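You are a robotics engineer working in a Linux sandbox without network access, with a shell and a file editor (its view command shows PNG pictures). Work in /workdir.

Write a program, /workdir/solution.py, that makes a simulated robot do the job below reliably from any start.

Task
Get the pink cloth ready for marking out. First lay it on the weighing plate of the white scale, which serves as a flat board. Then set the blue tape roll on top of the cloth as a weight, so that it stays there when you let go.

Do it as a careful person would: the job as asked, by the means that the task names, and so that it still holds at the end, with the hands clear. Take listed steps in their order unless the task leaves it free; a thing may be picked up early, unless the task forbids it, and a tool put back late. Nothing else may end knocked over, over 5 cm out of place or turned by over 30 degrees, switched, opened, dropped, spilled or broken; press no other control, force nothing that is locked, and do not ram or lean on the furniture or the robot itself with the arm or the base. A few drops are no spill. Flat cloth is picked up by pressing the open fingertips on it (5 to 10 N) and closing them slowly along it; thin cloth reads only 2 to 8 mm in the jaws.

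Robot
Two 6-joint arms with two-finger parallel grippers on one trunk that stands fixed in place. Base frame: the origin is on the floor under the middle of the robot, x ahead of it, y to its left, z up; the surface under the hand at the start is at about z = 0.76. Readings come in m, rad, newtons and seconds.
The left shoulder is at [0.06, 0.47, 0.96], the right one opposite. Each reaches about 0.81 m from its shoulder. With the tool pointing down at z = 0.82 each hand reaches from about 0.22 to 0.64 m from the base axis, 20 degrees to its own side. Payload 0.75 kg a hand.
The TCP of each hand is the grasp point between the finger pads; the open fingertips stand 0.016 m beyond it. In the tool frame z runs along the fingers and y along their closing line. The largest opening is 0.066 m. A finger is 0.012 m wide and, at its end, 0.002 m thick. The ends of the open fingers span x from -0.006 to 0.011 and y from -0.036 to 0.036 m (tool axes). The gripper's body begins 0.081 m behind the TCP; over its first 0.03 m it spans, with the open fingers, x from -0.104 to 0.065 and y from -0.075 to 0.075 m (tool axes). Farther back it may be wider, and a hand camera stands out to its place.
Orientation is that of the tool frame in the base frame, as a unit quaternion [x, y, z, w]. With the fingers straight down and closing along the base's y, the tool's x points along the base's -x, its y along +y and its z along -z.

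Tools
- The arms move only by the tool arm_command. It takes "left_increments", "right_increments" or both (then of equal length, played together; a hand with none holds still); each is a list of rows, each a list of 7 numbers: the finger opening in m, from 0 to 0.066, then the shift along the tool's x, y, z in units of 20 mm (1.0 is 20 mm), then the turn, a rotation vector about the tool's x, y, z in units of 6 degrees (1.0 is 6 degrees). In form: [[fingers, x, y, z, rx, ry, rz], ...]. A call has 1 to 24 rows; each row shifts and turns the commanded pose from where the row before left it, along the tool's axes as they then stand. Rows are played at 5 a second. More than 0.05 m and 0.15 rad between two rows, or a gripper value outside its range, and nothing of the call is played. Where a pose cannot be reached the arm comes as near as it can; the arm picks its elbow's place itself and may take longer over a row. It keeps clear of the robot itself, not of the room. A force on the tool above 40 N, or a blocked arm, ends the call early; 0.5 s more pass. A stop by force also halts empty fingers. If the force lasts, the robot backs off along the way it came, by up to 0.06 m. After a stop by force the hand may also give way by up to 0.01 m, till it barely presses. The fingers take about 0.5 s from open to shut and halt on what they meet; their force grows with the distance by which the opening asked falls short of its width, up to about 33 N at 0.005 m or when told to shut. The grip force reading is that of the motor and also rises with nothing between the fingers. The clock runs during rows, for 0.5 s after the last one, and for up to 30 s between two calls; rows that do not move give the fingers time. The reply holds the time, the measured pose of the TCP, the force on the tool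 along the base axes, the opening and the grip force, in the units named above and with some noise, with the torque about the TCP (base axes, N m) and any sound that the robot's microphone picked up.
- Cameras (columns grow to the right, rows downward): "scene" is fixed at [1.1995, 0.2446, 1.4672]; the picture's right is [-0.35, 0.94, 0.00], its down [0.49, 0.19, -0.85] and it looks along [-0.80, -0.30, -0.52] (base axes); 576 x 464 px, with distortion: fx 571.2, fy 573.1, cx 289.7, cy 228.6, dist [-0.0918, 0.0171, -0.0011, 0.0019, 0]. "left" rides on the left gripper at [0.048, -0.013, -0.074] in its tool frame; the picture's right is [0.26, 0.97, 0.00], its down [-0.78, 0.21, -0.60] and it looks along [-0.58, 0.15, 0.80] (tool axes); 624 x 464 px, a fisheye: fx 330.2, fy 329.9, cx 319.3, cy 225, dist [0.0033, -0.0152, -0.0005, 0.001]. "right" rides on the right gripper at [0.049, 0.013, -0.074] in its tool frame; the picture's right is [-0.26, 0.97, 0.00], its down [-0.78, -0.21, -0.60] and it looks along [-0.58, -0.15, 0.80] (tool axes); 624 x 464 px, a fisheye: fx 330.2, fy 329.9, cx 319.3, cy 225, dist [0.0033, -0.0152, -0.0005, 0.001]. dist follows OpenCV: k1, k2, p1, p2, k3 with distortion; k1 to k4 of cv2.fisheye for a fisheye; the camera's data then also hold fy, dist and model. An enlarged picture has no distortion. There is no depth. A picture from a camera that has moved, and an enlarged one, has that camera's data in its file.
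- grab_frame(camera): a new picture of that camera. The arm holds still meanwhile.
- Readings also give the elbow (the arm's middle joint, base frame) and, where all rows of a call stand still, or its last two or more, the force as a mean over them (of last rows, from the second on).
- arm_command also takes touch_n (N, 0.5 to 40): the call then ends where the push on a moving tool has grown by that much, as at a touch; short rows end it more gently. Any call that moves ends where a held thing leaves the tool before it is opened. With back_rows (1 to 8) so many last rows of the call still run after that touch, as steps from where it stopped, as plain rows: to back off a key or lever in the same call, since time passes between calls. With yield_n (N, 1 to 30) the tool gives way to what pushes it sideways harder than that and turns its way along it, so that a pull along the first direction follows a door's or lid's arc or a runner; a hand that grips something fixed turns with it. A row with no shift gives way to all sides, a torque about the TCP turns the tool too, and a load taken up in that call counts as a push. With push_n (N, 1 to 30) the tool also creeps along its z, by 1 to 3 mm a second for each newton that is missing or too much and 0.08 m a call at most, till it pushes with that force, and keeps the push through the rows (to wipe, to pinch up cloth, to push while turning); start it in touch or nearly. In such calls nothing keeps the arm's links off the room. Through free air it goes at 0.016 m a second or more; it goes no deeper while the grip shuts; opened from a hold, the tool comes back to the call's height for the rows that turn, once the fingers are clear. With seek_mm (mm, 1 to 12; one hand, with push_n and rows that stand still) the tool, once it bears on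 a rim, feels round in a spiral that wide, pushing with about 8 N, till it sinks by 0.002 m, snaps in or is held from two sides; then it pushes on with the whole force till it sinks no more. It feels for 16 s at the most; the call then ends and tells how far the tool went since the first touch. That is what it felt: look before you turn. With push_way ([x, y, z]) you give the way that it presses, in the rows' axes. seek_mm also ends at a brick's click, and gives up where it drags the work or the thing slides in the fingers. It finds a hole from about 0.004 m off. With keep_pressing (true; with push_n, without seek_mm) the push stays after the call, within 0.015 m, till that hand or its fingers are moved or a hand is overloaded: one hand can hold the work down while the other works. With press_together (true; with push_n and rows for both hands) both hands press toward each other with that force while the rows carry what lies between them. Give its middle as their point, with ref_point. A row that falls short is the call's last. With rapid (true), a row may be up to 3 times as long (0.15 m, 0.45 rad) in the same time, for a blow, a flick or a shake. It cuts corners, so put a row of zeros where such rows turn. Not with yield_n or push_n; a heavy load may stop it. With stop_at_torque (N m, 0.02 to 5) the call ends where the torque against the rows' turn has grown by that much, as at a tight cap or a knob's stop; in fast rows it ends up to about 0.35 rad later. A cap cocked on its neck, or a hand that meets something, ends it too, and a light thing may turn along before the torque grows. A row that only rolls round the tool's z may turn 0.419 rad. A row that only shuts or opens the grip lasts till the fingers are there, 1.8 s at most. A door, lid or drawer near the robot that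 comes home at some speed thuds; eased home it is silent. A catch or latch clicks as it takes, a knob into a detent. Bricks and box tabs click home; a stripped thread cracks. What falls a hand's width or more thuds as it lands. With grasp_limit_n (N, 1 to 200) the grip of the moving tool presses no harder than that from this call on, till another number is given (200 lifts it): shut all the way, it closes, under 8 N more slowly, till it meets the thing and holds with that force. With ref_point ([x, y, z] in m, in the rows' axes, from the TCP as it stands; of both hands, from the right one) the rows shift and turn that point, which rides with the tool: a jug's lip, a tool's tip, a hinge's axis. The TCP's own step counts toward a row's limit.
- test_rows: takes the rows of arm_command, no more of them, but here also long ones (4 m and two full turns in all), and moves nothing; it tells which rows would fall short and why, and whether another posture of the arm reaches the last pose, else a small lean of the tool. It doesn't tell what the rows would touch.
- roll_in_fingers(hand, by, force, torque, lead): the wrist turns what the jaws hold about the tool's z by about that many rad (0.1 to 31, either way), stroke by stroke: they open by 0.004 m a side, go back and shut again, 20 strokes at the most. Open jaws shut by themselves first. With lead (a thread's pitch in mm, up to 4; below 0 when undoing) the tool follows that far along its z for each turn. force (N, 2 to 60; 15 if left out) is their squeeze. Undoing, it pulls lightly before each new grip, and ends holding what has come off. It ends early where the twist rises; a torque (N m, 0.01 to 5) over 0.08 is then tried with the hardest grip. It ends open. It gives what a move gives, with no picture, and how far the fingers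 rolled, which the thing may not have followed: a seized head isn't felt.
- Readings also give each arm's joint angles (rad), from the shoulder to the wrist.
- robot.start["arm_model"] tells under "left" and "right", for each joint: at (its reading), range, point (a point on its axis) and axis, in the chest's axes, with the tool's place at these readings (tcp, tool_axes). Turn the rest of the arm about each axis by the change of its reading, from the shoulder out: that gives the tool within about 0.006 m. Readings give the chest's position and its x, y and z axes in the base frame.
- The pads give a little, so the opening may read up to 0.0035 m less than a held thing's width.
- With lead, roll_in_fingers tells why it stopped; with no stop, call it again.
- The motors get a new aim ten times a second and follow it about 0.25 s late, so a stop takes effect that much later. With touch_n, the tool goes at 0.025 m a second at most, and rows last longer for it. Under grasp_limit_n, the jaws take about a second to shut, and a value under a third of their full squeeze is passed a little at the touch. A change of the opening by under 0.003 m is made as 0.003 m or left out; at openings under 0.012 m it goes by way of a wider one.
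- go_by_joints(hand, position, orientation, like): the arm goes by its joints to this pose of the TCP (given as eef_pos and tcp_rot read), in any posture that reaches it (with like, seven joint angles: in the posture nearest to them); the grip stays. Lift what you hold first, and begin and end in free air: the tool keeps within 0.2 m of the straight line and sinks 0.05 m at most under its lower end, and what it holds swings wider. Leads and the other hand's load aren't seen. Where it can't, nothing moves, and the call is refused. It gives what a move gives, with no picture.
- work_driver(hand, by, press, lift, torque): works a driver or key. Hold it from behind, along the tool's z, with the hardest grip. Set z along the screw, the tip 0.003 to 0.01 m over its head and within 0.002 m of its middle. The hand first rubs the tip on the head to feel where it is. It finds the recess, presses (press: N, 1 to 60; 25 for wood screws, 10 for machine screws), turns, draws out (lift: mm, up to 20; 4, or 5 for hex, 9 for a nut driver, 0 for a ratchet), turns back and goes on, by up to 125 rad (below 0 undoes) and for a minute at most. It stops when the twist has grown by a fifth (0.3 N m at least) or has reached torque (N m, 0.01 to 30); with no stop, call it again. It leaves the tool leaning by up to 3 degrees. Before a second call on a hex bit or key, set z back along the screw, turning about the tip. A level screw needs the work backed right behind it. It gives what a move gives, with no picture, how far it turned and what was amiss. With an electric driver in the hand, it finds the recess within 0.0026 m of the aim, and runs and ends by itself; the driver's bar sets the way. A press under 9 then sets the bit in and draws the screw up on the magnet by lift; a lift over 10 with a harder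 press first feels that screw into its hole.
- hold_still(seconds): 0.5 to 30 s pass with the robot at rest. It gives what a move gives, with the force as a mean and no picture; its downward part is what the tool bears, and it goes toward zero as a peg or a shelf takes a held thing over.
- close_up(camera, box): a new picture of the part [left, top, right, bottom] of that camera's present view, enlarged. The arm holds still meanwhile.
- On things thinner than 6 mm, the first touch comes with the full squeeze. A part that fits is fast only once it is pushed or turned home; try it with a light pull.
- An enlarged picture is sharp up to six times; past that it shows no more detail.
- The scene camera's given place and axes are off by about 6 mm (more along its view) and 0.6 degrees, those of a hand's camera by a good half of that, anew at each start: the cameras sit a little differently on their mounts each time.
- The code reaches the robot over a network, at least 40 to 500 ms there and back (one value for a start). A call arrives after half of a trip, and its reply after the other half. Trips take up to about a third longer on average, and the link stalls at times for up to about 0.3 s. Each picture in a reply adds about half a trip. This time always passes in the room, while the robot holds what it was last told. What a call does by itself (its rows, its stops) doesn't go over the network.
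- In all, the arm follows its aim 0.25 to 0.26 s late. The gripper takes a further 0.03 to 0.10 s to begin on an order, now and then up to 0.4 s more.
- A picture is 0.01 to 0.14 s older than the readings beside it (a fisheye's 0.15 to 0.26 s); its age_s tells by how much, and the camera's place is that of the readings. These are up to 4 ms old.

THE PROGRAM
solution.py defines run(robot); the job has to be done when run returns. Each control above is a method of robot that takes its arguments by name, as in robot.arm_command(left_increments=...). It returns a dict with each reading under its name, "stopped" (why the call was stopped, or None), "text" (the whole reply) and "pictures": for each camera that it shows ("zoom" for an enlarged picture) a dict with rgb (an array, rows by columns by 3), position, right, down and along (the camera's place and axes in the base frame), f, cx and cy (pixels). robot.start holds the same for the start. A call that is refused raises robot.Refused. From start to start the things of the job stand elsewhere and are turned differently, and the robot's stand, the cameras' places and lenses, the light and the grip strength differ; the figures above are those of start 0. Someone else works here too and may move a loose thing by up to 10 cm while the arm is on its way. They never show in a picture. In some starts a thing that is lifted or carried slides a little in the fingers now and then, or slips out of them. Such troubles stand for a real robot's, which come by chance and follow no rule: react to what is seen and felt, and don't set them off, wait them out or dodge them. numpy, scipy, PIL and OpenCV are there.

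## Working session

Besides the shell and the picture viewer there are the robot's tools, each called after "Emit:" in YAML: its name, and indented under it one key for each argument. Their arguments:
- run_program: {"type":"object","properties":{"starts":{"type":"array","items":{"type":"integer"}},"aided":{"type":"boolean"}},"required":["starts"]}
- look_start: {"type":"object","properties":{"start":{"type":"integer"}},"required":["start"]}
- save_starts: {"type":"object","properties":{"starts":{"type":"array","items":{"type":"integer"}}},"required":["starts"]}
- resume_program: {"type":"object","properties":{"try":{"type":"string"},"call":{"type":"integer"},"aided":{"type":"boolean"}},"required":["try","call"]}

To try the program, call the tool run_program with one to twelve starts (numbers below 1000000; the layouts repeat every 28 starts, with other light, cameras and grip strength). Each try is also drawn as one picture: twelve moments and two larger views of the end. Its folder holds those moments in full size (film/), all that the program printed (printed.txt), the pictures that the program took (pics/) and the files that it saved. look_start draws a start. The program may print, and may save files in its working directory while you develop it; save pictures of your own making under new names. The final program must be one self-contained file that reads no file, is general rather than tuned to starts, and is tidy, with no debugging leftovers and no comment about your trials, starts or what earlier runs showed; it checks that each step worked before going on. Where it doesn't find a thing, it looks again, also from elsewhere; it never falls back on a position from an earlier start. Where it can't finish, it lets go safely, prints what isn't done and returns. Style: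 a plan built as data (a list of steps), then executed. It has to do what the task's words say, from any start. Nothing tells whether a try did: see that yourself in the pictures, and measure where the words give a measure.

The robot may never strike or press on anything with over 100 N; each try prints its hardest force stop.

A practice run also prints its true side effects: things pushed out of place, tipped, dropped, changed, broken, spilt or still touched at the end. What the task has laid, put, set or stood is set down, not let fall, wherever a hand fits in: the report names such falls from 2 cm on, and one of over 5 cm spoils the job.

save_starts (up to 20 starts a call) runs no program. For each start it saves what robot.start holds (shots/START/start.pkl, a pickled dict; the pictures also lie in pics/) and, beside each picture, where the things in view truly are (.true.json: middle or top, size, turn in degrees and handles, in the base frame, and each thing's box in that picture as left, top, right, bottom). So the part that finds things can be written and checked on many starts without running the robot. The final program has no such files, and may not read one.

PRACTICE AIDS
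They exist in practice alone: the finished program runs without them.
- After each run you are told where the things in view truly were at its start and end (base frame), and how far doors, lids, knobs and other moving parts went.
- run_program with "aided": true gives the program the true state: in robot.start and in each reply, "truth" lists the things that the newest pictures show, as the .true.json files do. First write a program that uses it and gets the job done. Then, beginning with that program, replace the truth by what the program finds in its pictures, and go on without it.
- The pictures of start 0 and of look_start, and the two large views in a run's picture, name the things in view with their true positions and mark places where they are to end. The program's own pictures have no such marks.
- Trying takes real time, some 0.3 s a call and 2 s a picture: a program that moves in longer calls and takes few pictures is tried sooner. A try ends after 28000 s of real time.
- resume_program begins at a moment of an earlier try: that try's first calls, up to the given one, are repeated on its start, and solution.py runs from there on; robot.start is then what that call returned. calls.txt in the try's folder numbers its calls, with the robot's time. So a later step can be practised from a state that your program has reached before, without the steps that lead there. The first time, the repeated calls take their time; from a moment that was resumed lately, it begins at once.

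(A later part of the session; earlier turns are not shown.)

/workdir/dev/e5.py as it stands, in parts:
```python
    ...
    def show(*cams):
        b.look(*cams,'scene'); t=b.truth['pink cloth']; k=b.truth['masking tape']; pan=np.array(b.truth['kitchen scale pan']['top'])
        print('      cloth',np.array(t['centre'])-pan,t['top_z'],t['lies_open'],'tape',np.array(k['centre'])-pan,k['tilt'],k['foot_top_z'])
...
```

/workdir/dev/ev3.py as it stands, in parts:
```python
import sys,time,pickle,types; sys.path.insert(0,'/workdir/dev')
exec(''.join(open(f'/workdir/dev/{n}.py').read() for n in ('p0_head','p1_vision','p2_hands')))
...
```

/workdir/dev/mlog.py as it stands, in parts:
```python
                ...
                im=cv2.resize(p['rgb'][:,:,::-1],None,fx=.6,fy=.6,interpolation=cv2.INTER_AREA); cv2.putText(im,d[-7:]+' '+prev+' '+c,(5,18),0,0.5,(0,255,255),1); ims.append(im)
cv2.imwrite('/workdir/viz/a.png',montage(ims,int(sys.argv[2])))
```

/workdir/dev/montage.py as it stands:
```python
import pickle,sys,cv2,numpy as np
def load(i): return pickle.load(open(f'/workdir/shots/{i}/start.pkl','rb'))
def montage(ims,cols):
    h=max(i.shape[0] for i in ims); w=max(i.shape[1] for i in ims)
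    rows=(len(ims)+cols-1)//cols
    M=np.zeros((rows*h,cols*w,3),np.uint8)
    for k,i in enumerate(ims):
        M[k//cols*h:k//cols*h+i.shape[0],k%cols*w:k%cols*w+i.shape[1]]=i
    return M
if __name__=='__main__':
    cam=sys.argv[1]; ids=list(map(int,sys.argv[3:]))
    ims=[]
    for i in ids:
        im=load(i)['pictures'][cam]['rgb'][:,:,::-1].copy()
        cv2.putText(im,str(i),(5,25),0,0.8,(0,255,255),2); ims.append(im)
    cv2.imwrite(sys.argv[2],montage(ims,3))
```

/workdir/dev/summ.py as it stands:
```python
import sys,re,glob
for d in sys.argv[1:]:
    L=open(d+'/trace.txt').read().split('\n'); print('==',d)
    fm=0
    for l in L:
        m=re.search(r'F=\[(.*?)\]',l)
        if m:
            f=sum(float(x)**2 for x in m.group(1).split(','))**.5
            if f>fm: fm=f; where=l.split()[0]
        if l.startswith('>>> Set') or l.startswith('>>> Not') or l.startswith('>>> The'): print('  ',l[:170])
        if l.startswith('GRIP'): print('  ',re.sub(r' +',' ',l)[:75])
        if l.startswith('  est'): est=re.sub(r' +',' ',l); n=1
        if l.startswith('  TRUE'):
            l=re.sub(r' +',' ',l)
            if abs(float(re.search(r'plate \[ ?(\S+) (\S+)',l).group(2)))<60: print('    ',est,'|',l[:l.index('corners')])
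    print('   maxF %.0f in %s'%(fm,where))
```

Emit:
run_program:
  starts: [0,2,4,5,9,13,16,23]
  aided: true

```text
start 0: the program ran to its end; ended at 151 s after 100 calls; force stops 0; side effects: none; picture: runs/011_start0/film.png
truly, at the start (base frame, m): pink cloth middle [0.481, -0.101, 0.778], its own corners [[0.476, -0.095, 0.761], [0.501, -0.119, 0.761], [0.494, -0.095, 0.761], [0.465, -0.088, 0.761]], 31% lying open; kitchen scale pan top [0.418, 0.112, 0.778], turned -90.0 degrees; masking tape middle [0.329, -0.172, 0.772], turned -19.0 degrees; fan shell middle [0.529, -0.403, 0.824], turned -71.0 degrees; fan shell middle [0.492, -0.398, 0.809], turned -67.0 degrees; fan shell middle [0.401, -0.414, 0.797], turned 31.0 degrees; foam tray middle [0.425, -0.425, 0.785], turned -88.0 degrees; kitchen scale tare button middle [0.314, 0.057, 0.779], slid to -0.0 (shut 0.0, open 0.002); kitchen scale middle [0.4, 0.112, 0.769], turned -90.0 degrees; small button middle [0.345, -0.582, 0.782], turned 15.0 degrees; small button middle [0.353, -0.588, 0.782], turned 32.0 degrees; small button middle [0.325, -0.584, 0.787], turned 100.0 degrees; small button middle [0.342, -0.593, 0.789], turned -38.0 degrees; small button middle [0.327, -0.582, 0.783], turned 53.0 degrees; small button middle [0.336, -0.585, 0.781], turned -62.0 degrees; small button middle [0.304, -0.578, 0.785], turned -121.0 degrees
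truly, at the end (base frame, m): pink cloth middle [0.419, 0.108, 0.782], its own corners [[0.42, 0.106, 0.784], [0.429, 0.118, 0.779], [0.409, 0.122, 0.779], [0.418, 0.11, 0.781]], 40% lying open; kitchen scale pan top [0.418, 0.112, 0.778], turned -90.0 degrees; masking tape middle [0.414, 0.105, 0.794], turned -16.0 degrees; fan shell middle [0.401, -0.414, 0.797], turned 31.0 degrees; foam tray middle [0.425, -0.425, 0.785], turned -88.0 degrees; socket lead middle [0.388, 0.506, 0.783], turned to -80.0 degrees (shut 0.0, open 105.0); fan shell middle [0.492, -0.398, 0.809], turned -67.0 degrees; wired fan shell middle [0.39, 0.51, 0.777], turned 4.0 degrees; fan shell middle [0.529, -0.403, 0.824], turned -71.0 degrees; charging socket middle [0.413, 0.512, 0.77], turned 4.0 degrees; passed tote middle [0.385, 0.54, 0.79], turned -92.0 degrees; small button middle [0.304, -0.578, 0.785], turned -121.0 degrees; small button middle [0.325, -0.584, 0.787], turned 100.0 degrees; small button middle [0.312, -0.582, 0.784], turned -106.0 degrees; small button middle [0.327, -0.582, 0.783], turned 53.0 degrees; small button middle [0.317, -0.583, 0.782], turned 1.0 degrees
truly, parts that move: kitchen scale tare button slides from 0 (shut) to 2 (open) mm: -0 at the start, -0 to -0 on the way, -0 at the end; socket lead turns from 0 (shut) to 105 (open) degrees: -80 at the start, -80 to -80 on the way, -80 at the end; socket lead turns from 0 (shut) to 105 (open) degrees: -80 at the start, -80 to -80 on the way, -80 at the end; socket lead turns from 0 (shut) to 105 (open) degrees: -80 at the start, -80 to -80 on the way, -80 at the end; socket lead turns from 0 (shut) to 105 (open) degrees: 0 at the start, 0 to 0 on the way, 0 at the end; socket lead turns from 0 (shut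) to 105 (open) degrees: -0 at the start, -0 to -0 on the way, -0 at the end; socket lead turns from 0 (shut) to 105 (open) degrees: -0 at the start, -0 to -0 on the way, -0 at the end; socket lead turns from 0 (shut) to 105 (open) degrees: 0 at the start, 0 to 0 on the way, 0 at the end
Working so that the cloth lies on the weighing plate.
Working so that the tape roll rests on the cloth.
Done: the cloth lies on the plate with the tape roll on it.

start 2: the program ran to its end; ended at 128 s after 99 calls; force stops 0; side effects: none; picture: runs/011_start2/film.png
truly, at the start (base frame, m): pink cloth middle [0.481, -0.051, 0.778], its own corners [[0.476, -0.045, 0.761], [0.501, -0.069, 0.761], [0.494, -0.045, 0.761], [0.465, -0.038, 0.761]], 31% lying open; kitchen scale pan top [0.418, 0.151, 0.778], turned -90.0 degrees; masking tape middle [0.319, -0.084, 0.772], turned -46.0 degrees; kitchen scale tare button middle [0.314, 0.096, 0.779], slid to -0.0 (shut 0.0, open 0.002); kitchen scale middle [0.4, 0.151, 0.769], turned -90.0 degrees; fan shell middle [0.4, -0.364, 0.797], turned 31.0 degrees; fan shell middle [0.492, -0.348, 0.809], turned -67.0 degrees; foam tray middle [0.425, -0.375, 0.785], turned -88.0 degrees; fan shell middle [0.529, -0.353, 0.824], turned -71.0 degrees
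truly, at the end (base frame, m): pink cloth middle [0.41, 0.149, 0.784], its own corners [[0.411, 0.163, 0.779], [0.464, 0.105, 0.781], [0.415, 0.166, 0.779], [0.354, 0.179, 0.785]], 40% lying open; kitchen scale pan top [0.418, 0.151, 0.778], turned -90.0 degrees; masking tape middle [0.426, 0.149, 0.795], turned -48.0 degrees; fan shell middle [0.4, -0.364, 0.797], turned 31.0 degrees; foam tray middle [0.425, -0.375, 0.785], turned -88.0 degrees; small button middle [0.303, -0.528, 0.785], turned -121.0 degrees; fan shell middle [0.492, -0.348, 0.809], turned -67.0 degrees; small button middle [0.325, -0.534, 0.787], turned 100.0 degrees; small button middle [0.312, -0.532, 0.784], turned -106.0 degrees; small button middle [0.327, -0.532, 0.783], turned 53.0 degrees; small button middle [0.317, -0.533, 0.782], turned 1.0 degrees; small button middle [0.345, -0.533, 0.782], turned 15.0 degrees; small button middle [0.342, -0.543, 0.789], turned -38.0 degrees; small button middle [0.298, -0.54, 0.784], turned -45.0 degrees; small button middle [0.302, -0.536, 0.78], turned -13.0 degrees; small button middle [0.335, -0.535, 0.781], turned -62.0 degrees
truly, parts that move: kitchen scale tare button slides from 0 (shut) to 2 (open) mm: -0 at the start, -0 to -0 on the way, -0 at the end; socket lead turns from 0 (shut) to 105 (open) degrees: -80 at the start, -80 to -80 on the way, -80 at the end; socket lead turns from 0 (shut) to 105 (open) degrees: -80 at the start, -80 to -80 on the way, -80 at the end
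Working so that the cloth lies on the weighing plate.
Working so that the tape roll rests on the cloth.
Done: the cloth lies on the plate with the tape roll on it.

start 4: the program ran to its end; ended at 143 s after 101 calls; force stops 0; side effects: none; picture: runs/011_start4/film.png
truly, at the start (base frame, m): pink cloth middle [0.531, -0.201, 0.778], its own corners [[0.526, -0.195, 0.761], [0.551, -0.219, 0.761], [0.544, -0.195, 0.761], [0.515, -0.188, 0.761]], 31% lying open; kitchen scale pan top [0.483, -0.01, 0.778], turned -90.0 degrees; masking tape middle [0.395, -0.249, 0.772], turned 18.0 degrees; kitchen scale tare button middle [0.379, -0.065, 0.779], slid to -0.0 (shut 0.0, open 0.002); kitchen scale middle [0.465, -0.01, 0.769], turned -90.0 degrees; fan shell middle [0.45, -0.514, 0.797], turned 31.0 degrees; fan shell middle [0.542, -0.498, 0.809], turned -67.0 degrees; foam tray middle [0.475, -0.525, 0.785], turned -88.0 degrees; fan shell middle [0.579, -0.503, 0.824], turned -71.0 degrees; small button middle [0.353, -0.678, 0.785], turned -121.0 degrees; small button middle [0.375, -0.684, 0.787], turned 100.0 degrees; small button middle [0.377, -0.682, 0.783], turned 53.0 degrees; small button middle [0.362, -0.682, 0.784], turned -106.0 degrees; small button middle [0.395, -0.683, 0.782], turned 15.0 degrees; small button middle [0.367, -0.683, 0.782], turned 1.0 degrees; small button middle [0.385, -0.685, 0.781], turned -62.0 degrees
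truly, at the end (base frame, m): pink cloth middle [0.476, -0.015, 0.782], its own corners [[0.483, -0.023, 0.779], [0.484, -0.014, 0.779], [0.496, 0.005, 0.779], [0.481, -0.017, 0.779]], 40% lying open; kitchen scale pan top [0.483, -0.01, 0.778], turned -90.0 degrees; masking tape middle [0.486, 0.001, 0.795], turned -16.0 degrees; socket lead middle [0.438, 0.406, 0.783], turned to -80.0 degrees (shut 0.0, open 105.0); wired fan shell middle [0.44, 0.41, 0.777], turned 4.0 degrees; passed tote middle [0.435, 0.44, 0.79], turned -92.0 degrees; socket lead middle [0.438, 0.484, 0.783], turned to -80.0 degrees (shut 0.0, open 105.0); wired fan shell middle [0.44, 0.485, 0.777], turned -2.0 degrees; fan shell middle [0.45, -0.514, 0.797], turned 31.0 degrees; foam tray middle [0.475, -0.525, 0.785], turned -88.0 degrees; fan shell middle [0.542, -0.498, 0.809], turned -67.0 degrees; fan shell middle [0.579, -0.503, 0.824], turned -71.0 degrees; kitchen scale tare button middle [0.379, -0.065, 0.779], slid to -0.0 (shut 0.0, open 0.002); small button middle [0.353, -0.678, 0.785], turned -121.0 degrees; small button middle [0.362, -0.682, 0.784], turned -106.0 degrees; small button middle [0.375, -0.684, 0.787], turned 100.0 degrees
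truly, parts that move: kitchen scale tare button slides from 0 (shut) to 2 (open) mm: -0 at the start, -0 to -0 on the way, -0 at the end; socket lead turns from 0 (shut) to 105 (open) degrees: -80 at the start, -80 to -80 on the way, -80 at the end; socket lead turns from 0 (shut) to 105 (open) degrees: -80 at the start, -80 to -80 on the way, -80 at the end
Working so that the cloth lies on the weighing plate.
Working so that the tape roll rests on the cloth.
Done: the cloth lies on the plate with the tape roll on it.

start 5: the program ran to its end; ended at 135 s after 104 calls; force stops 0; side effects: none; picture: runs/011_start5/film.png
truly, at the start (base frame, m): pink cloth middle [0.431, -0.001, 0.778], its own corners [[0.426, 0.005, 0.761], [0.451, -0.019, 0.761], [0.444, 0.005, 0.761], [0.415, 0.012, 0.761]], 31% lying open; kitchen scale pan top [0.345, 0.19, 0.778], turned -90.0 degrees; masking tape middle [0.257, -0.111, 0.772], turned -8.0 degrees; kitchen scale middle [0.327, 0.19, 0.769], turned -90.0 degrees; kitchen scale tare button middle [0.241, 0.135, 0.779], slid to -0.0 (shut 0.0, open 0.002); fan shell middle [0.442, -0.298, 0.809], turned -67.0 degrees; fan shell middle [0.35, -0.314, 0.797], turned 31.0 degrees; fan shell middle [0.479, -0.303, 0.824], turned -71.0 degrees; foam tray middle [0.375, -0.325, 0.785], turned -88.0 degrees; small button middle [0.295, -0.483, 0.782], turned 15.0 degrees; small button middle [0.275, -0.484, 0.787], turned 100.0 degrees; small button middle [0.253, -0.478, 0.785], turned -121.0 degrees; small button middle [0.277, -0.482, 0.783], turned 53.0 degrees; small button middle [0.262, -0.482, 0.784], turned -106.0 degrees; small button middle [0.285, -0.485, 0.781], turned -62.0 degrees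; small button middle [0.303, -0.488, 0.782], turned 32.0 degrees
truly, at the end (base frame, m): pink cloth middle [0.338, 0.186, 0.783], its own corners [[0.339, 0.192, 0.785], [0.405, 0.148, 0.779], [0.339, 0.191, 0.779], [0.31, 0.191, 0.778]], 46% lying open; kitchen scale pan top [0.345, 0.19, 0.778], turned -90.0 degrees; masking tape middle [0.36, 0.191, 0.793], turned -6.0 degrees; fan shell middle [0.35, -0.314, 0.797], turned 31.0 degrees; foam tray middle [0.375, -0.325, 0.785], turned -88.0 degrees; small button middle [0.275, -0.484, 0.787], turned 100.0 degrees; small button middle [0.295, -0.483, 0.782], turned 15.0 degrees; small button middle [0.292, -0.493, 0.789], turned -38.0 degrees; small button middle [0.277, -0.482, 0.783], turned 53.0 degrees; fan shell middle [0.442, -0.298, 0.809], turned -67.0 degrees; small button middle [0.253, -0.478, 0.785], turned -121.0 degrees; small button middle [0.262, -0.482, 0.784], turned -106.0 degrees; small button middle [0.285, -0.485, 0.781], turned -62.0 degrees; small button middle [0.267, -0.483, 0.782], turned 1.0 degrees; small button middle [0.303, -0.488, 0.782], turned 32.0 degrees; fan shell middle [0.479, -0.303, 0.824], turned -71.0 degrees
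truly, parts that move: kitchen scale tare button slides from 0 (shut) to 2 (open) mm: -0 at the start, -0 to -0 on the way, -0 at the end; socket lead turns from 0 (shut) to 105 (open) degrees: -80 at the start, -80 to -80 on the way, -80 at the end; socket lead turns from 0 (shut) to 105 (open) degrees: -80 at the start, -80 to -80 on the way, -80 at the end
Working so that the cloth lies on the weighing plate.
Working so that the tape roll rests on the cloth.
Done: the cloth lies on the plate with the tape roll on it.

start 9: the program ran to its end; ended at 186 s after 140 calls; force stops 0; side effects: none; picture: runs/011_start9/film.png
truly, at the start (base frame, m): pink cloth middle [0.431, -0.051, 0.778], its own corners [[0.426, -0.045, 0.761], [0.451, -0.069, 0.761], [0.444, -0.045, 0.761], [0.415, -0.038, 0.761]], 31% lying open; kitchen scale pan top [0.33, 0.14, 0.778], turned -90.0 degrees; masking tape middle [0.309, -0.162, 0.772], turned 97.0 degrees; kitchen scale middle [0.312, 0.14, 0.769], turned -90.0 degrees; kitchen scale tare button middle [0.226, 0.085, 0.779], slid to -0.0 (shut 0.0, open 0.002); fan shell middle [0.351, -0.364, 0.797], turned 31.0 degrees; fan shell middle [0.442, -0.348, 0.809], turned -67.0 degrees; fan shell middle [0.479, -0.353, 0.824], turned -71.0 degrees; foam tray middle [0.375, -0.375, 0.785], turned -88.0 degrees; small button middle [0.295, -0.532, 0.782], turned 15.0 degrees; small button middle [0.254, -0.528, 0.785], turned -121.0 degrees; small button middle [0.275, -0.534, 0.787], turned 100.0 degrees; small button middle [0.277, -0.532, 0.783], turned 53.0 degrees; small button middle [0.262, -0.532, 0.784], turned -106.0 degrees
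truly, at the end (base frame, m): pink cloth middle [0.319, 0.153, 0.783], its own corners [[0.322, 0.146, 0.779], [0.326, 0.109, 0.779], [0.314, 0.157, 0.779], [0.298, 0.17, 0.779]], 43% lying open; kitchen scale pan top [0.33, 0.14, 0.778], turned -90.0 degrees; masking tape middle [0.335, 0.142, 0.794], turned 75.0 degrees; fan shell middle [0.351, -0.364, 0.797], turned 31.0 degrees; foam tray middle [0.375, -0.375, 0.785], turned -88.0 degrees; fan shell middle [0.442, -0.348, 0.809], turned -67.0 degrees; fan shell middle [0.479, -0.353, 0.824], turned -71.0 degrees; small button middle [0.275, -0.534, 0.787], turned 100.0 degrees; small button middle [0.295, -0.532, 0.782], turned 15.0 degrees; small button middle [0.254, -0.528, 0.785], turned -121.0 degrees; small button middle [0.277, -0.532, 0.783], turned 53.0 degrees; small button middle [0.262, -0.532, 0.784], turned -106.0 degrees; small button middle [0.292, -0.543, 0.789], turned -38.0 degrees; small button middle [0.286, -0.535, 0.781], turned -62.0 degrees; small button middle [0.267, -0.533, 0.782], turned 1.0 degrees; small button middle [0.303, -0.538, 0.782], turned 32.0 degrees
truly, parts that move: kitchen scale tare button slides from 0 (shut) to 2 (open) mm: -0 at the start, -0 to -0 on the way, -0 at the end; socket lead turns from 0 (shut) to 105 (open) degrees: -80 at the start, -80 to -80 on the way, -80 at the end; socket lead turns from 0 (shut) to 105 (open) degrees: -80 at the start, -80 to -80 on the way, -80 at the end; socket lead turns from 0 (shut) to 105 (open) degrees: -80 at the start, -80 to -80 on the way, -80 at the end
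Working so that the cloth lies on the weighing plate.
Working so that the tape roll rests on the cloth.
Working so that the tape roll rests on the cloth.
Done: the cloth lies on the plate with the tape roll on it.

start 13: the program ran to its end; ended at 165 s after 103 calls; force stops 0; side effects: none; picture: runs/011_start13/film.png
truly, at the start (base frame, m): pink cloth middle [0.481, -0.101, 0.778], its own corners [[0.476, -0.095, 0.761], [0.501, -0.119, 0.761], [0.494, -0.095, 0.761], [0.465, -0.088, 0.761]], 31% lying open; kitchen scale pan top [0.418, 0.118, 0.778], turned -90.0 degrees; masking tape middle [0.32, -0.054, 0.772], turned 95.0 degrees; fan shell middle [0.529, -0.403, 0.824], turned -71.0 degrees; fan shell middle [0.492, -0.398, 0.809], turned -67.0 degrees; fan shell middle [0.4, -0.414, 0.797], turned 31.0 degrees; foam tray middle [0.425, -0.425, 0.785], turned -88.0 degrees; kitchen scale tare button middle [0.314, 0.063, 0.779], slid to -0.0 (shut 0.0, open 0.002); kitchen scale middle [0.4, 0.118, 0.769], turned -90.0 degrees; small button middle [0.345, -0.583, 0.782], turned 15.0 degrees; small button middle [0.325, -0.584, 0.787], turned 100.0 degrees; small button middle [0.327, -0.582, 0.783], turned 53.0 degrees; small button middle [0.353, -0.588, 0.782], turned 32.0 degrees; small button middle [0.335, -0.585, 0.781], turned -62.0 degrees; small button middle [0.342, -0.593, 0.789], turned -38.0 degrees; small button middle [0.303, -0.578, 0.785], turned -121.0 degrees
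truly, at the end (base frame, m): pink cloth middle [0.413, 0.118, 0.782], its own corners [[0.418, 0.114, 0.779], [0.431, 0.112, 0.779], [0.413, 0.143, 0.779], [0.404, 0.124, 0.779]], 41% lying open; kitchen scale pan top [0.418, 0.118, 0.778], turned -90.0 degrees; masking tape middle [0.425, 0.111, 0.794], turned 96.0 degrees; fan shell middle [0.4, -0.414, 0.797], turned 31.0 degrees; foam tray middle [0.425, -0.425, 0.785], turned -88.0 degrees; socket lead middle [0.388, 0.506, 0.783], turned to -80.0 degrees (shut 0.0, open 105.0); fan shell middle [0.492, -0.398, 0.809], turned -67.0 degrees; wired fan shell middle [0.39, 0.51, 0.777], turned 4.0 degrees; fan shell middle [0.529, -0.403, 0.824], turned -71.0 degrees; charging socket middle [0.414, 0.512, 0.77], turned 4.0 degrees; passed tote middle [0.385, 0.54, 0.79], turned -92.0 degrees; small button middle [0.303, -0.578, 0.785], turned -121.0 degrees; small button middle [0.325, -0.584, 0.787], turned 100.0 degrees; small button middle [0.312, -0.582, 0.784], turned -106.0 degrees; small button middle [0.327, -0.582, 0.783], turned 53.0 degrees; small button middle [0.317, -0.583, 0.782], turned 1.0 degrees
truly, parts that move: kitchen scale tare button slides from 0 (shut) to 2 (open) mm: -0 at the start, -0 to -0 on the way, -0 at the end; socket lead turns from 0 (shut) to 105 (open) degrees: -80 at the start, -80 to -80 on the way, -80 at the end; socket lead turns from 0 (shut) to 105 (open) degrees: -80 at the start, -80 to -80 on the way, -80 at the end; socket lead turns from 0 (shut) to 105 (open) degrees: -80 at the start, -80 to -80 on the way, -80 at the end
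Working so that the cloth lies on the weighing plate.
Working so that the tape roll rests on the cloth.
Done: the cloth lies on the plate with the tape roll on it.

start 16: the program ran to its end; ended at 177 s after 118 calls; force stops 0; side effects: none; picture: runs/011_start16/film.png
truly, at the start (base frame, m): pink cloth middle [0.431, -0.101, 0.778], its own corners [[0.426, -0.095, 0.761], [0.451, -0.119, 0.761], [0.444, -0.095, 0.761], [0.415, -0.088, 0.761]], 31% lying open; kitchen scale pan top [0.335, 0.09, 0.778], turned -90.0 degrees; masking tape middle [0.251, -0.184, 0.772], turned 100.0 degrees; fan shell middle [0.479, -0.403, 0.824], turned -71.0 degrees; fan shell middle [0.442, -0.398, 0.809], turned -67.0 degrees; kitchen scale middle [0.317, 0.09, 0.769], turned -90.0 degrees; fan shell middle [0.351, -0.414, 0.797], turned 31.0 degrees; foam tray middle [0.375, -0.425, 0.785], turned -88.0 degrees; kitchen scale tare button middle [0.231, 0.035, 0.779], slid to -0.0 (shut 0.0, open 0.002); glue bottle middle [0.473, -0.659, 0.812], turned -93.0 degrees; dispensing tip middle [0.524, -0.661, 0.823], turned -93.0 degrees; small button middle [0.295, -0.582, 0.782], turned 15.0 degrees; small button middle [0.303, -0.588, 0.782], turned 32.0 degrees; small button middle [0.292, -0.593, 0.789], turned -38.0 degrees; small button middle [0.306, -0.6, 0.782], turned 49.0 degrees; small button middle [0.286, -0.585, 0.781], turned -62.0 degrees
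truly, at the end (base frame, m): pink cloth middle [0.331, 0.094, 0.782], its own corners [[0.328, 0.094, 0.788], [0.331, 0.095, 0.779], [0.33, 0.117, 0.779], [0.331, 0.098, 0.789]], 39% lying open; kitchen scale pan top [0.335, 0.09, 0.778], turned -90.0 degrees; masking tape middle [0.329, 0.103, 0.795], turned 39.0 degrees; fan shell middle [0.351, -0.414, 0.797], turned 31.0 degrees; foam tray middle [0.375, -0.425, 0.785], turned -88.0 degrees; fan shell middle [0.442, -0.398, 0.809], turned -67.0 degrees; fan shell middle [0.479, -0.403, 0.824], turned -71.0 degrees; socket lead middle [0.338, 0.506, 0.783], turned to -80.0 degrees (shut 0.0, open 105.0); wired fan shell middle [0.34, 0.51, 0.777], turned 4.0 degrees; charging socket middle [0.363, 0.512, 0.77], turned 4.0 degrees; passed tote middle [0.335, 0.54, 0.79], turned -92.0 degrees; small button middle [0.275, -0.584, 0.787], turned 100.0 degrees; small button middle [0.254, -0.578, 0.785], turned -121.0 degrees; small button middle [0.295, -0.582, 0.782], turned 15.0 degrees; small button middle [0.277, -0.582, 0.783], turned 53.0 degrees; small button middle [0.262, -0.582, 0.784], turned -106.0 degrees
truly, parts that move: kitchen scale tare button slides from 0 (shut) to 2 (open) mm: -0 at the start, -0 to -0 on the way, -0 at the end; socket lead turns from 0 (shut) to 105 (open) degrees: -80 at the start, -80 to -80 on the way, -80 at the end; socket lead turns from 0 (shut) to 105 (open) degrees: -80 at the start, -80 to -80 on the way, -80 at the end; socket lead turns from 0 (shut) to 105 (open) degrees: -80 at the start, -80 to -80 on the way, -80 at the end
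Working so that the cloth lies on the weighing plate.
Working so that the tape roll rests on the cloth.
Done: the cloth lies on the plate with the tape roll on it.

start 23: the program ran to its end; ended at 266 s after 173 calls; force stops 0; side effects: none; picture: runs/011_start23/film.png
truly, at the start (base frame, m): pink cloth middle [0.431, -0.101, 0.778], its own corners [[0.426, -0.095, 0.761], [0.451, -0.119, 0.761], [0.444, -0.095, 0.761], [0.415, -0.088, 0.761]], 31% lying open; kitchen scale pan top [0.368, 0.105, 0.778], turned -90.0 degrees; masking tape middle [0.285, -0.055, 0.772], turned 92.0 degrees; kitchen scale middle [0.35, 0.105, 0.769], turned -90.0 degrees; kitchen scale tare button middle [0.264, 0.05, 0.779], slid to -0.0 (shut 0.0, open 0.002); fan shell middle [0.351, -0.414, 0.797], turned 31.0 degrees; socket lead middle [0.338, 0.506, 0.783], turned to -80.0 degrees (shut 0.0, open 105.0); fan shell middle [0.442, -0.398, 0.809], turned -67.0 degrees; wired fan shell middle [0.34, 0.51, 0.777], turned 4.0 degrees; fan shell middle [0.479, -0.403, 0.824], turned -71.0 degrees; foam tray middle [0.375, -0.425, 0.785], turned -88.0 degrees
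truly, at the end (base frame, m): pink cloth middle [0.368, 0.114, 0.791], its own corners [[0.364, 0.113, 0.791], [0.371, 0.115, 0.779], [0.411, 0.141, 0.779], [0.37, 0.112, 0.779]], 35% lying open; kitchen scale pan top [0.368, 0.105, 0.778], turned -90.0 degrees; masking tape middle [0.285, -0.055, 0.772], turned 92.0 degrees; fan shell middle [0.351, -0.414, 0.797], turned 31.0 degrees; foam tray middle [0.375, -0.425, 0.785], turned -88.0 degrees; fan shell middle [0.442, -0.398, 0.809], turned -67.0 degrees; fan shell middle [0.479, -0.403, 0.824], turned -71.0 degrees; socket lead middle [0.338, 0.506, 0.783], turned to -80.0 degrees (shut 0.0, open 105.0); wired fan shell middle [0.34, 0.51, 0.777], turned 4.0 degrees; charging socket middle [0.363, 0.512, 0.77], turned 4.0 degrees; passed tote middle [0.335, 0.54, 0.79], turned -92.0 degrees; small button middle [0.275, -0.584, 0.787], turned 100.0 degrees; small button middle [0.254, -0.578, 0.785], turned -121.0 degrees; small button middle [0.295, -0.582, 0.782], turned 15.0 degrees; small button middle [0.277, -0.582, 0.783], turned 53.0 degrees; small button middle [0.262, -0.582, 0.784], turned -106.0 degrees
truly, parts that move: kitchen scale tare button slides from 0 (shut) to 2 (open) mm: -0 at the start, -0 to -0 on the way, -0 at the end; socket lead turns from 0 (shut) to 105 (open) degrees: -80 at the start, -80 to -80 on the way, -80 at the end; socket lead turns from 0 (shut) to 105 (open) degrees: -80 at the start, -80 to -80 on the way, -80 at the end; socket lead turns from 0 (shut) to 105 (open) degrees: -80 at the start, -80 to -80 on the way, -80 at the end
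Working so that the cloth lies on the weighing plate.
Working so that the tape roll rests on the cloth.
Setback: the roll is not where it was seen
Working so that the tape roll rests on the cloth.
Setback: the roll is not where it was seen
Working so that the tape roll rests on the cloth.
Setback: the roll is not where it was seen
Working so that the tape roll rests on the cloth.
Setback: the roll is not where it was seen
Working so that the tape roll rests on the cloth.
Setback: the roll is not where it was seen
Working so that the tape roll rests on the cloth.
Setback: the roll is not where it was seen
Working so that the tape roll rests on the cloth.
Setback: the roll is not where it was seen
Working so that the tape roll rests on the cloth.
Setback: the roll is not where it was seen
Working so that the tape roll rests on the cloth.
Setback: the roll is not where it was seen
Working so that the tape roll rests on the cloth.
Setback: the roll is not where it was seen
Working so that the tape roll rests on the cloth.
Setback: the roll is not where it was seen
Not done: the tape roll rests on the cloth.
```

```bash
cd /workdir; python3 dev/summ.py runs/011_*
```

```text
== runs/011_start0
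   GRIP right [36. 42. 59.] 0 4.8 cloth [-1.8 -2.7] s=1.00
      est cloth-plate [ 1. -2.] roll-cloth [ -99. -255.] |  TRUE cloth-plate [-1. -3. 12.] open 0.33 roll-cloth [ -99. -253. -18.] tilt 0 
   GRIP left [ 30. -52. -45.] -0.047 3.2 roll [-2.1 4. ] s=0.74 z=0.785 sl=[-0
      est cloth-plate [ 1. -2.] roll-cloth [-8. -3.] |  TRUE cloth-plate [ 1. -4. 4.] open 0.4 roll-cloth [-5. -3. 12.] tilt 1 
   maxF 36 in draw_cloth_free
== runs/011_start13
   GRIP right [36. 41. 58.] 0 5.5 cloth [-0.4 -1.2] s=1.00
      est cloth-plate [ 2. -4.] roll-cloth [ -94. -169.] |  TRUE cloth-plate [ 0. -4. 11.] open 0.35 roll-cloth [ -98. -168. -17.] tilt 0 
   GRIP left [ 12. -31. -44.] -0.047 0.5 roll [8.3 3.5] s=0.42 z=0.785 sl=[-0.
      est cloth-plate [ 2. -4.] roll-cloth [-2. -1.] |  TRUE cloth-plate [-5. 0. 4.] open 0.41 roll-cloth [12. -7. 12.] tilt 2 
   maxF 38 in draw_cloth_free
== runs/011_start16
   GRIP right [24. 46. 73.] 0 1.9 cloth [-3.9 1.2] s=1.00
      est cloth-plate [1. 5.] roll-cloth [ -88. -281.] |  TRUE cloth-plate [-2. 4. 13.] open 0.33 roll-cloth [ -82. -278. -19.] tilt 0 
   GRIP right [24. 98. 41.] 0.047 2.1 roll [-6.7 3. ] s=0.76 z=0.785 sl=[-0. -
      est cloth-plate [1. 5.] roll-cloth [-12. 7.] |  TRUE cloth-plate [-4. 4. 4.] open 0.39 roll-cloth [-2. 9. 13.] tilt 1 
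   maxF 35 in draw_cloth_free
== runs/011_start2
   GRIP left [ 36. -51. -41.] 0 4.0 cloth [7. 0.7] s=0.89
      est cloth-plate [-0. 1.] roll-cloth [ -98. -237.] |  TRUE cloth-plate [-1. 1. 13.] open 0.37 roll-cloth [ -98. -236. -19.] tilt 0 
   GRIP left [ 18. -32. -41.] -0.047 1.2 roll [4.1 0. ] s=0.59 z=0.785 sl=[0. 
      est cloth-plate [-0. 1.] roll-cloth [ 3. -4.] |  TRUE cloth-plate [-8. -2. 6.] open 0.4 roll-cloth [16. 0. 11.] tilt 2 
   maxF 36 in draw_cloth_free
== runs/011_start23
   GRIP right [32. 44. 62.] 0 3.0 cloth [-0.8 -9.4] s=0.91
      est cloth-plate [ 4. 12.] roll-cloth [ -85. -173.] |  TRUE cloth-plate [ 0. 9. 13.] open 0.35 roll-cloth [ -83. -169. -19.] tilt 0 
   >>> Setback: the roll is not where it was seen
      est cloth-plate [ 4. 12.] roll-cloth [ -85. -173.] |  TRUE cloth-plate [ 0. 9. 13.] open 0.35 roll-cloth [ -83. -169. -19.] tilt 0 
   >>> Setback: the roll is not where it was seen
      est cloth-plate [ 4. 11.] roll-cloth [ -85. -173.] |  TRUE cloth-plate [ 0. 9. 13.] open 0.35 roll-cloth [ -83. -169. -19.] tilt 0 
   >>> Setback: the roll is not where it was seen
      est cloth-plate [ 4. 12.] roll-cloth [ -85. -173.] |  TRUE cloth-plate [ 0. 9. 13.] open 0.35 roll-cloth [ -83. -169. -19.] tilt 0 
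   >>> Setback: the roll is not where it was seen
      est cloth-plate [ 4. 12.] roll-cloth [ -85. -173.] |  TRUE cloth-plate [ 0. 9. 13.] open 0.35 roll-cloth [ -83. -169. -19.] tilt 0 
   >>> Setback: the roll is not where it was seen
      est cloth-plate [ 4. 12.] roll-cloth [ -85. -173.] |  TRUE cloth-plate [ 0. 9. 13.] open 0.35 roll-cloth [ -83. -169. -19.] tilt 0 
   >>> Setback: the roll is not where it was seen
      est cloth-plate [ 4. 11.] roll-cloth [ -86. -173.] |  TRUE cloth-plate [ 0. 9. 13.] open 0.35 roll-cloth [ -83. -169. -19.] tilt 0 
   >>> Setback: the roll is not where it was seen
      est cloth-plate [ 4. 12.] roll-cloth [ -85. -173.] |  TRUE cloth-plate [ 0. 9. 13.] open 0.35 roll-cloth [ -83. -169. -19.] tilt 0 
   >>> Setback: the roll is not where it was seen
      est cloth-plate [ 4. 11.] roll-cloth [ -85. -173.] |  TRUE cloth-plate [ 0. 9. 13.] open 0.35 roll-cloth [ -83. -169. -19.] tilt 0 
   >>> Setback: the roll is not where it was seen
      est cloth-plate [ 4. 12.] roll-cloth [ -85. -173.] |  TRUE cloth-plate [ 0. 9. 13.] open 0.35 roll-cloth [ -83. -169. -19.] tilt 0 
   >>> Setback: the roll is not where it was seen
      est cloth-plate [ 4. 11.] roll-cloth [ -85. -173.] |  TRUE cloth-plate [ 0. 9. 13.] open 0.35 roll-cloth [ -83. -169. -19.] tilt 0 
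   >>> Setback: the roll is not where it was seen
      est cloth-plate [ 4. 11.] roll-cloth [ -85. -173.] |  TRUE cloth-plate [ 0. 9. 13.] open 0.35 roll-cloth [ -83. -169. -19.] tilt 0 
   >>> Not done: the tape roll rests on the cloth.
   maxF 32 in draw_cloth_free
== runs/011_start4
   GRIP right [24. 29. 48.] 0 1.8 cloth [-0.2 -6.4] s=0.92
      est cloth-plate [1. 9.] roll-cloth [ -80. -253.] |  TRUE cloth-plate [-4. 2. 13.] open 0.33 roll-cloth [ -84. -241. -19.] tilt 0 
   GRIP right [24. 48. 24.] 0.047 1.8 roll [ 2.3 -3.3] s=0.50 z=0.785 sl=[-0. 
      est cloth-plate [1. 9.] roll-cloth [ 4. -2.] |  TRUE cloth-plate [-7. -5. 4.] open 0.4 roll-cloth [10. 16. 13.] tilt 3 
   maxF 38 in draw_cloth_free
== runs/011_start5
   GRIP left [ 18. -52. -44.] 0 0.9 cloth [-2.3 6.7] s=1.00
      est cloth-plate [11. -5.] roll-cloth [ -97. -294.] |  TRUE cloth-plate [ 4. -4. 13.] open 0.37 roll-cloth [ -92. -297. -19.] tilt 0 
   GRIP left [ 26. -42. -44.] -0.047 2.0 roll [4.8 3.2] s=0.64 z=0.785 sl=[-0.
      est cloth-plate [11. -5.] roll-cloth [ 2. 14.] |  TRUE cloth-plate [-7. -4. 5.] open 0.46 roll-cloth [22. 5. 10.] tilt 2 
   maxF 31 in draw_cloth_free
== runs/011_start9
   GRIP left [ 30. -55. -71.] 0 2.8 cloth [ 4.3 -6.7] s=1.00
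      est cloth-plate [-2. 8.] roll-cloth [ -21. -314.] |  TRUE cloth-plate [-4. 7. 13.] open 0.35 roll-cloth [ -17. -309. -19.] tilt 0 
   GRIP right [34. 63. 46.] 0.047 3.6 roll [-0.9 -2.7] s=0.70 z=0.785 sl=[ 0. 
      est cloth-plate [-2. 8.] roll-cloth [-6. 34.] |  TRUE cloth-plate [-4. 6. 7.] open 0.39 roll-cloth [-5. 34. 9.] tilt 3 
   GRIP left [ 0. -48. -50.] -0.047 0.0 roll [ 2.2 -0.4] s=0.65 z=0.808 sl=[-0
      est cloth-plate [-2. 8.] roll-cloth [ 6. -5.] |  TRUE cloth-plate [-11. 13. 5.] open 0.43 roll-cloth [ 16. -11. 11.] tilt 2 
   maxF 36 in draw_cloth_free
```

```bash
cd /workdir && cat > dev/show.py <<'E'
import sys,pickle,cv2,numpy as np; sys.path.insert(0,'/workdir/dev')
from montage import montage
# usage: show.py cols scale run:idx,idx ...
ims=[]; sc=float(sys.argv[2])
for a in sys.argv[3:]:
    d,sel=a.split(':'); L=pickle.load(open(f'/workdir/runs/{d}/log.pkl','rb'))
    idx=[int(i) for i in sel.split(',')] if sel[0].isdigit() else [i for i,l in enumerate(L) if l[0]==sel][:4]
    for i in idx:
        tag,cam,p,T,tcp=L[i]; im=cv2.resize(p['rgb'][:,:,::-1],None,fx=sc,fy=sc,interpolation=cv2.INTER_AREA)
        cv2.putText(im,f'{d} {i} {tag} {cam}',(5,18),0,0.5,(0,255,255),1); ims.append(im)
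cv2.imwrite('/workdir/viz/a.png',montage(ims,int(sys.argv[1])))
E
python3 dev/show.py 4 0.55 011_start23:reach_for 011_start9:reach_for 011_start16:reach_for 011_start13:reach_for; grep -n -A12 "rests on" runs/011_start23/trace.txt | head -8 | cut -c1-150; grep -A60 "^GRIP right" runs/011_start9/trace.txt | grep -E "grip_roll|carry|set_down|see" | cut -c1-130 | sed -n '9,45p'
```

```text
62:>>> Working so that the tape roll rests on the cloth.
63-  reach_for      t=79.5 l p=[ 0.3198 -0.0138  0.9228] lag=[-0.7  5.4  2.8] F=[-9.7, 19.5, -2.1] w=0.055 
64-  reach_for      t=81.5 l p=[ 0.3241 -0.0212  0.8561] lag=[ 3.6 -2.   8.3] F=[2.5, -3.6, 5.8] w=0.055 
65-    see left roll - [0. 0. 0.] [0. 0. 0.]
66->>> Setback: the roll is not where it was seen
67-  reach_for      t=85.0 l p=[ 0.3199 -0.0151  0.8916] lag=[ -0.6   4.1 -21.9] F=[-0.4, 1.6, -8.4] w=0.055 
68-  reach_for      t=86.3 l p=[ 0.3202 -0.0162  0.9206] lag=[ -0.3   3.  -21.3] F=[-1.3, 1.3, -8.2] w=0.055 
69-  survey         t=89.5 l p=[0.3013 0.3555 0.9961] lag=[ 1.3 -4.5 -3.9] F=[12.9, -6.8, 1.7] w=0.055 
  grip_roll      t=92.7 r p=[ 0.3505 -0.1891  0.785 ] lag=[1.2 1.  5.4] F=[-5.6, -4.5, 7.1] w=0.055 
  grip_roll      t=93.7 r p=[ 0.3492 -0.1884  0.7845] lag=[-0.1  1.7  4.9] F=[-8.7, -5.3, 6.2] w=0.0399 
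  grip_roll      t=94.8 r p=[ 0.3502 -0.1873  0.7855] lag=[0.9 2.8 5.9] F=[-4.4, -1.8, 6.3] w=0.0279 
  grip_roll      t=96.0 r p=[ 0.3508 -0.1873  0.7853] lag=[1.5 2.8 5.7] F=[-4.6, -3.4, 6.4] w=0.0178 
  carry          t=97.7 r p=[ 0.3459 -0.1913  0.8105] lag=[ -3.4  -1.2 -10.3] F=[3.2, 5.2, -9.0] w=0.0178 
  carry          t=98.9 r p=[ 0.345  -0.1925  0.8248] lag=[ -4.3  -2.4 -11.9] F=[1.7, 3.0, -10.5] w=0.0178 
  carry          t=100.1 r p=[ 0.3534 -0.1515  0.8417] lag=[-1.3 -1.2  3.4] F=[-7.7, -9.1, 4.2] w=0.0178 
  carry          t=101.4 r p=[ 0.3591 -0.1168  0.8266] lag=[ 0.6 -3.4  3.6] F=[-7.2, -8.9, 5.2] w=0.0178 
  carry          t=102.6 r p=[ 0.3635 -0.0797  0.8277] lag=[ 1.3 -3.3  4.9] F=[-7.8, -10.1, 2.4] w=0.0178 
  carry          t=103.9 r p=[ 0.3679 -0.0424  0.8265] lag=[ 2. -3.  5.] F=[-7.0, -12.7, 1.5] w=0.0178 
  carry          t=105.3 r p=[ 0.3655 -0.0051  0.8469] lag=[ 0.9 -3.   4. ] F=[-7.4, -13.8, 1.6] w=0.0178 
  carry          t=106.7 r p=[0.3633 0.0322 0.8509] lag=[ 0.3 -3.   3.5] F=[-7.9, -15.2, 0.8] w=0.0178 
  carry          t=107.9 r p=[0.3634 0.0704 0.8493] lag=[ 1.9 -2.2  1.4] F=[-7.9, -18.4, 2.0] w=0.0178 
  carry          t=109.2 r p=[0.3618 0.1088 0.8512] lag=[ 1.9 -1.3  1.1] F=[-10.0, -21.7, 0.2] w=0.0178 
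    see scene scale [-11.2  31.6] s=0.84 [ 0. -0.  9.] [ 0.9  0.6 -0. ]
  set_down_roll  t=113.0 r p=[0.3499 0.1486 0.8498] lag=[ 2.1 -1.3  1.4] F=[-11.1, -28.4, 1.3] w=0.0178 
  set_down_roll  t=114.5 r p=[0.3504 0.1505 0.837 ] lag=[ 4.7 -0.8  5. ] F=[-0.6, -2.2, 3.7] w=0.0178 
  set_down_roll  t=115.3 r p=[0.3498 0.1499 0.8322] lag=[ 4.1 -1.4  4.2] F=[3.8, 5.8, 4.6] w=0.0178 
  set_down_roll  t=116.1 r p=[0.3498 0.1503 0.8294] lag=[ 4.1 -1.   5.4] F=[2.5, 3.6, 4.9] w=0.0178 
  set_down_roll  t=117.0 r p=[0.3492 0.1495 0.8222] lag=[ 3.5 -1.8  2.2] F=[-4.3, -11.8, 4.8] w=0.0178 
  set_down_roll  t=117.8 r p=[0.3492 0.1503 0.8206] lag=[ 3.5 -1.   4.6] F=[2.6, 4.5, 4.4] w=0.0178 
  set_down_roll  t=118.6 r p=[0.3487 0.1493 0.8135] lag=[ 3.  -2.   1.5] F=[-9.8, -24.9, 5.2] w=0.0178 
  set_down_roll  t=119.5 r p=[0.3488 0.1499 0.8112] lag=[ 3.1 -1.4  3.2] F=[-8.9, -21.7, 4.3] w=0.0178 
  set_down_roll  t=120.3 r p=[0.3491 0.1516 0.8113] lag=[3.4 0.3 7.3] F=[1.4, 1.8, 4.9] w=0.0178 
  set_down_roll  t=121.1 r p=[0.3494 0.1516 0.809 ] lag=[3.7 0.3 9. ] F=[-9.0, -23.0, 7.9] w=0.0178 
  set_down_roll  t=122.8 r p=[0.3495 0.1518 0.8094] lag=[3.8 0.5 9.4] F=[-4.6, -9.7, 0.7] w=0.0279 
  set_down_roll  t=124.3 r p=[0.3494 0.1522 0.8098] lag=[3.7 0.9 9.8] F=[-3.7, -10.1, -0.2] w=0.0399 
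  set_down_roll  t=127.3 r p=[0.3474 0.1474 0.8773] lag=[  1.7  -3.9 -32.9] F=[0.0, 1.0, -8.1] w=0.0399 
  set_down_roll  t=128.9 r p=[0.3478 0.1509 0.9491] lag=[ 2.1 -0.4 -3.8] F=[-7.8, -20.6, -5.3] w=0.0399 
    see scene scale [ 2.5 -7.4] s=0.95 [-0.  0. -2.] [-0.1 -0.1  0. ]
    see scene cloth [ 2.6 -8.2] s=1.00 [-0.  0. -2.] [-0.1 -0.1  0. ]
    see scene roll [ 1.4 -4.2] s=0.76 z=0.809 sl=[-1.4 -1.7] [ 0. -0. -0.] [-0. -0.  0.]
    see left scale [ 1.5 -0.7] s=0.81 [ 0. -0.  1.] [ 0.6  0.5 -0. ]
    see left cloth [ 3.3 -9.5] s=1.00 [ 0. -2.  1.] [ 0.4  0.4 -0.4]
    see left roll [ 2.5 -1. ] s=0.89 z=0.808 sl=[ 0.1 -2.7] [-0. -0. -0.] [ 0.4  0.  -0.1]
    see left roll [2.  0.2] s=0.65 z=0.808 sl=[-0.3 -1.7] [ 0. -0. -0.] [ 0.2 -0.   0. ]
  grip_roll      t=143.9 l p=[0.3603 0.2081 0.8537] lag=[ 2.2 -3.   7.8] F=[1.9, -1.7, 5.6] w=0.055 
```

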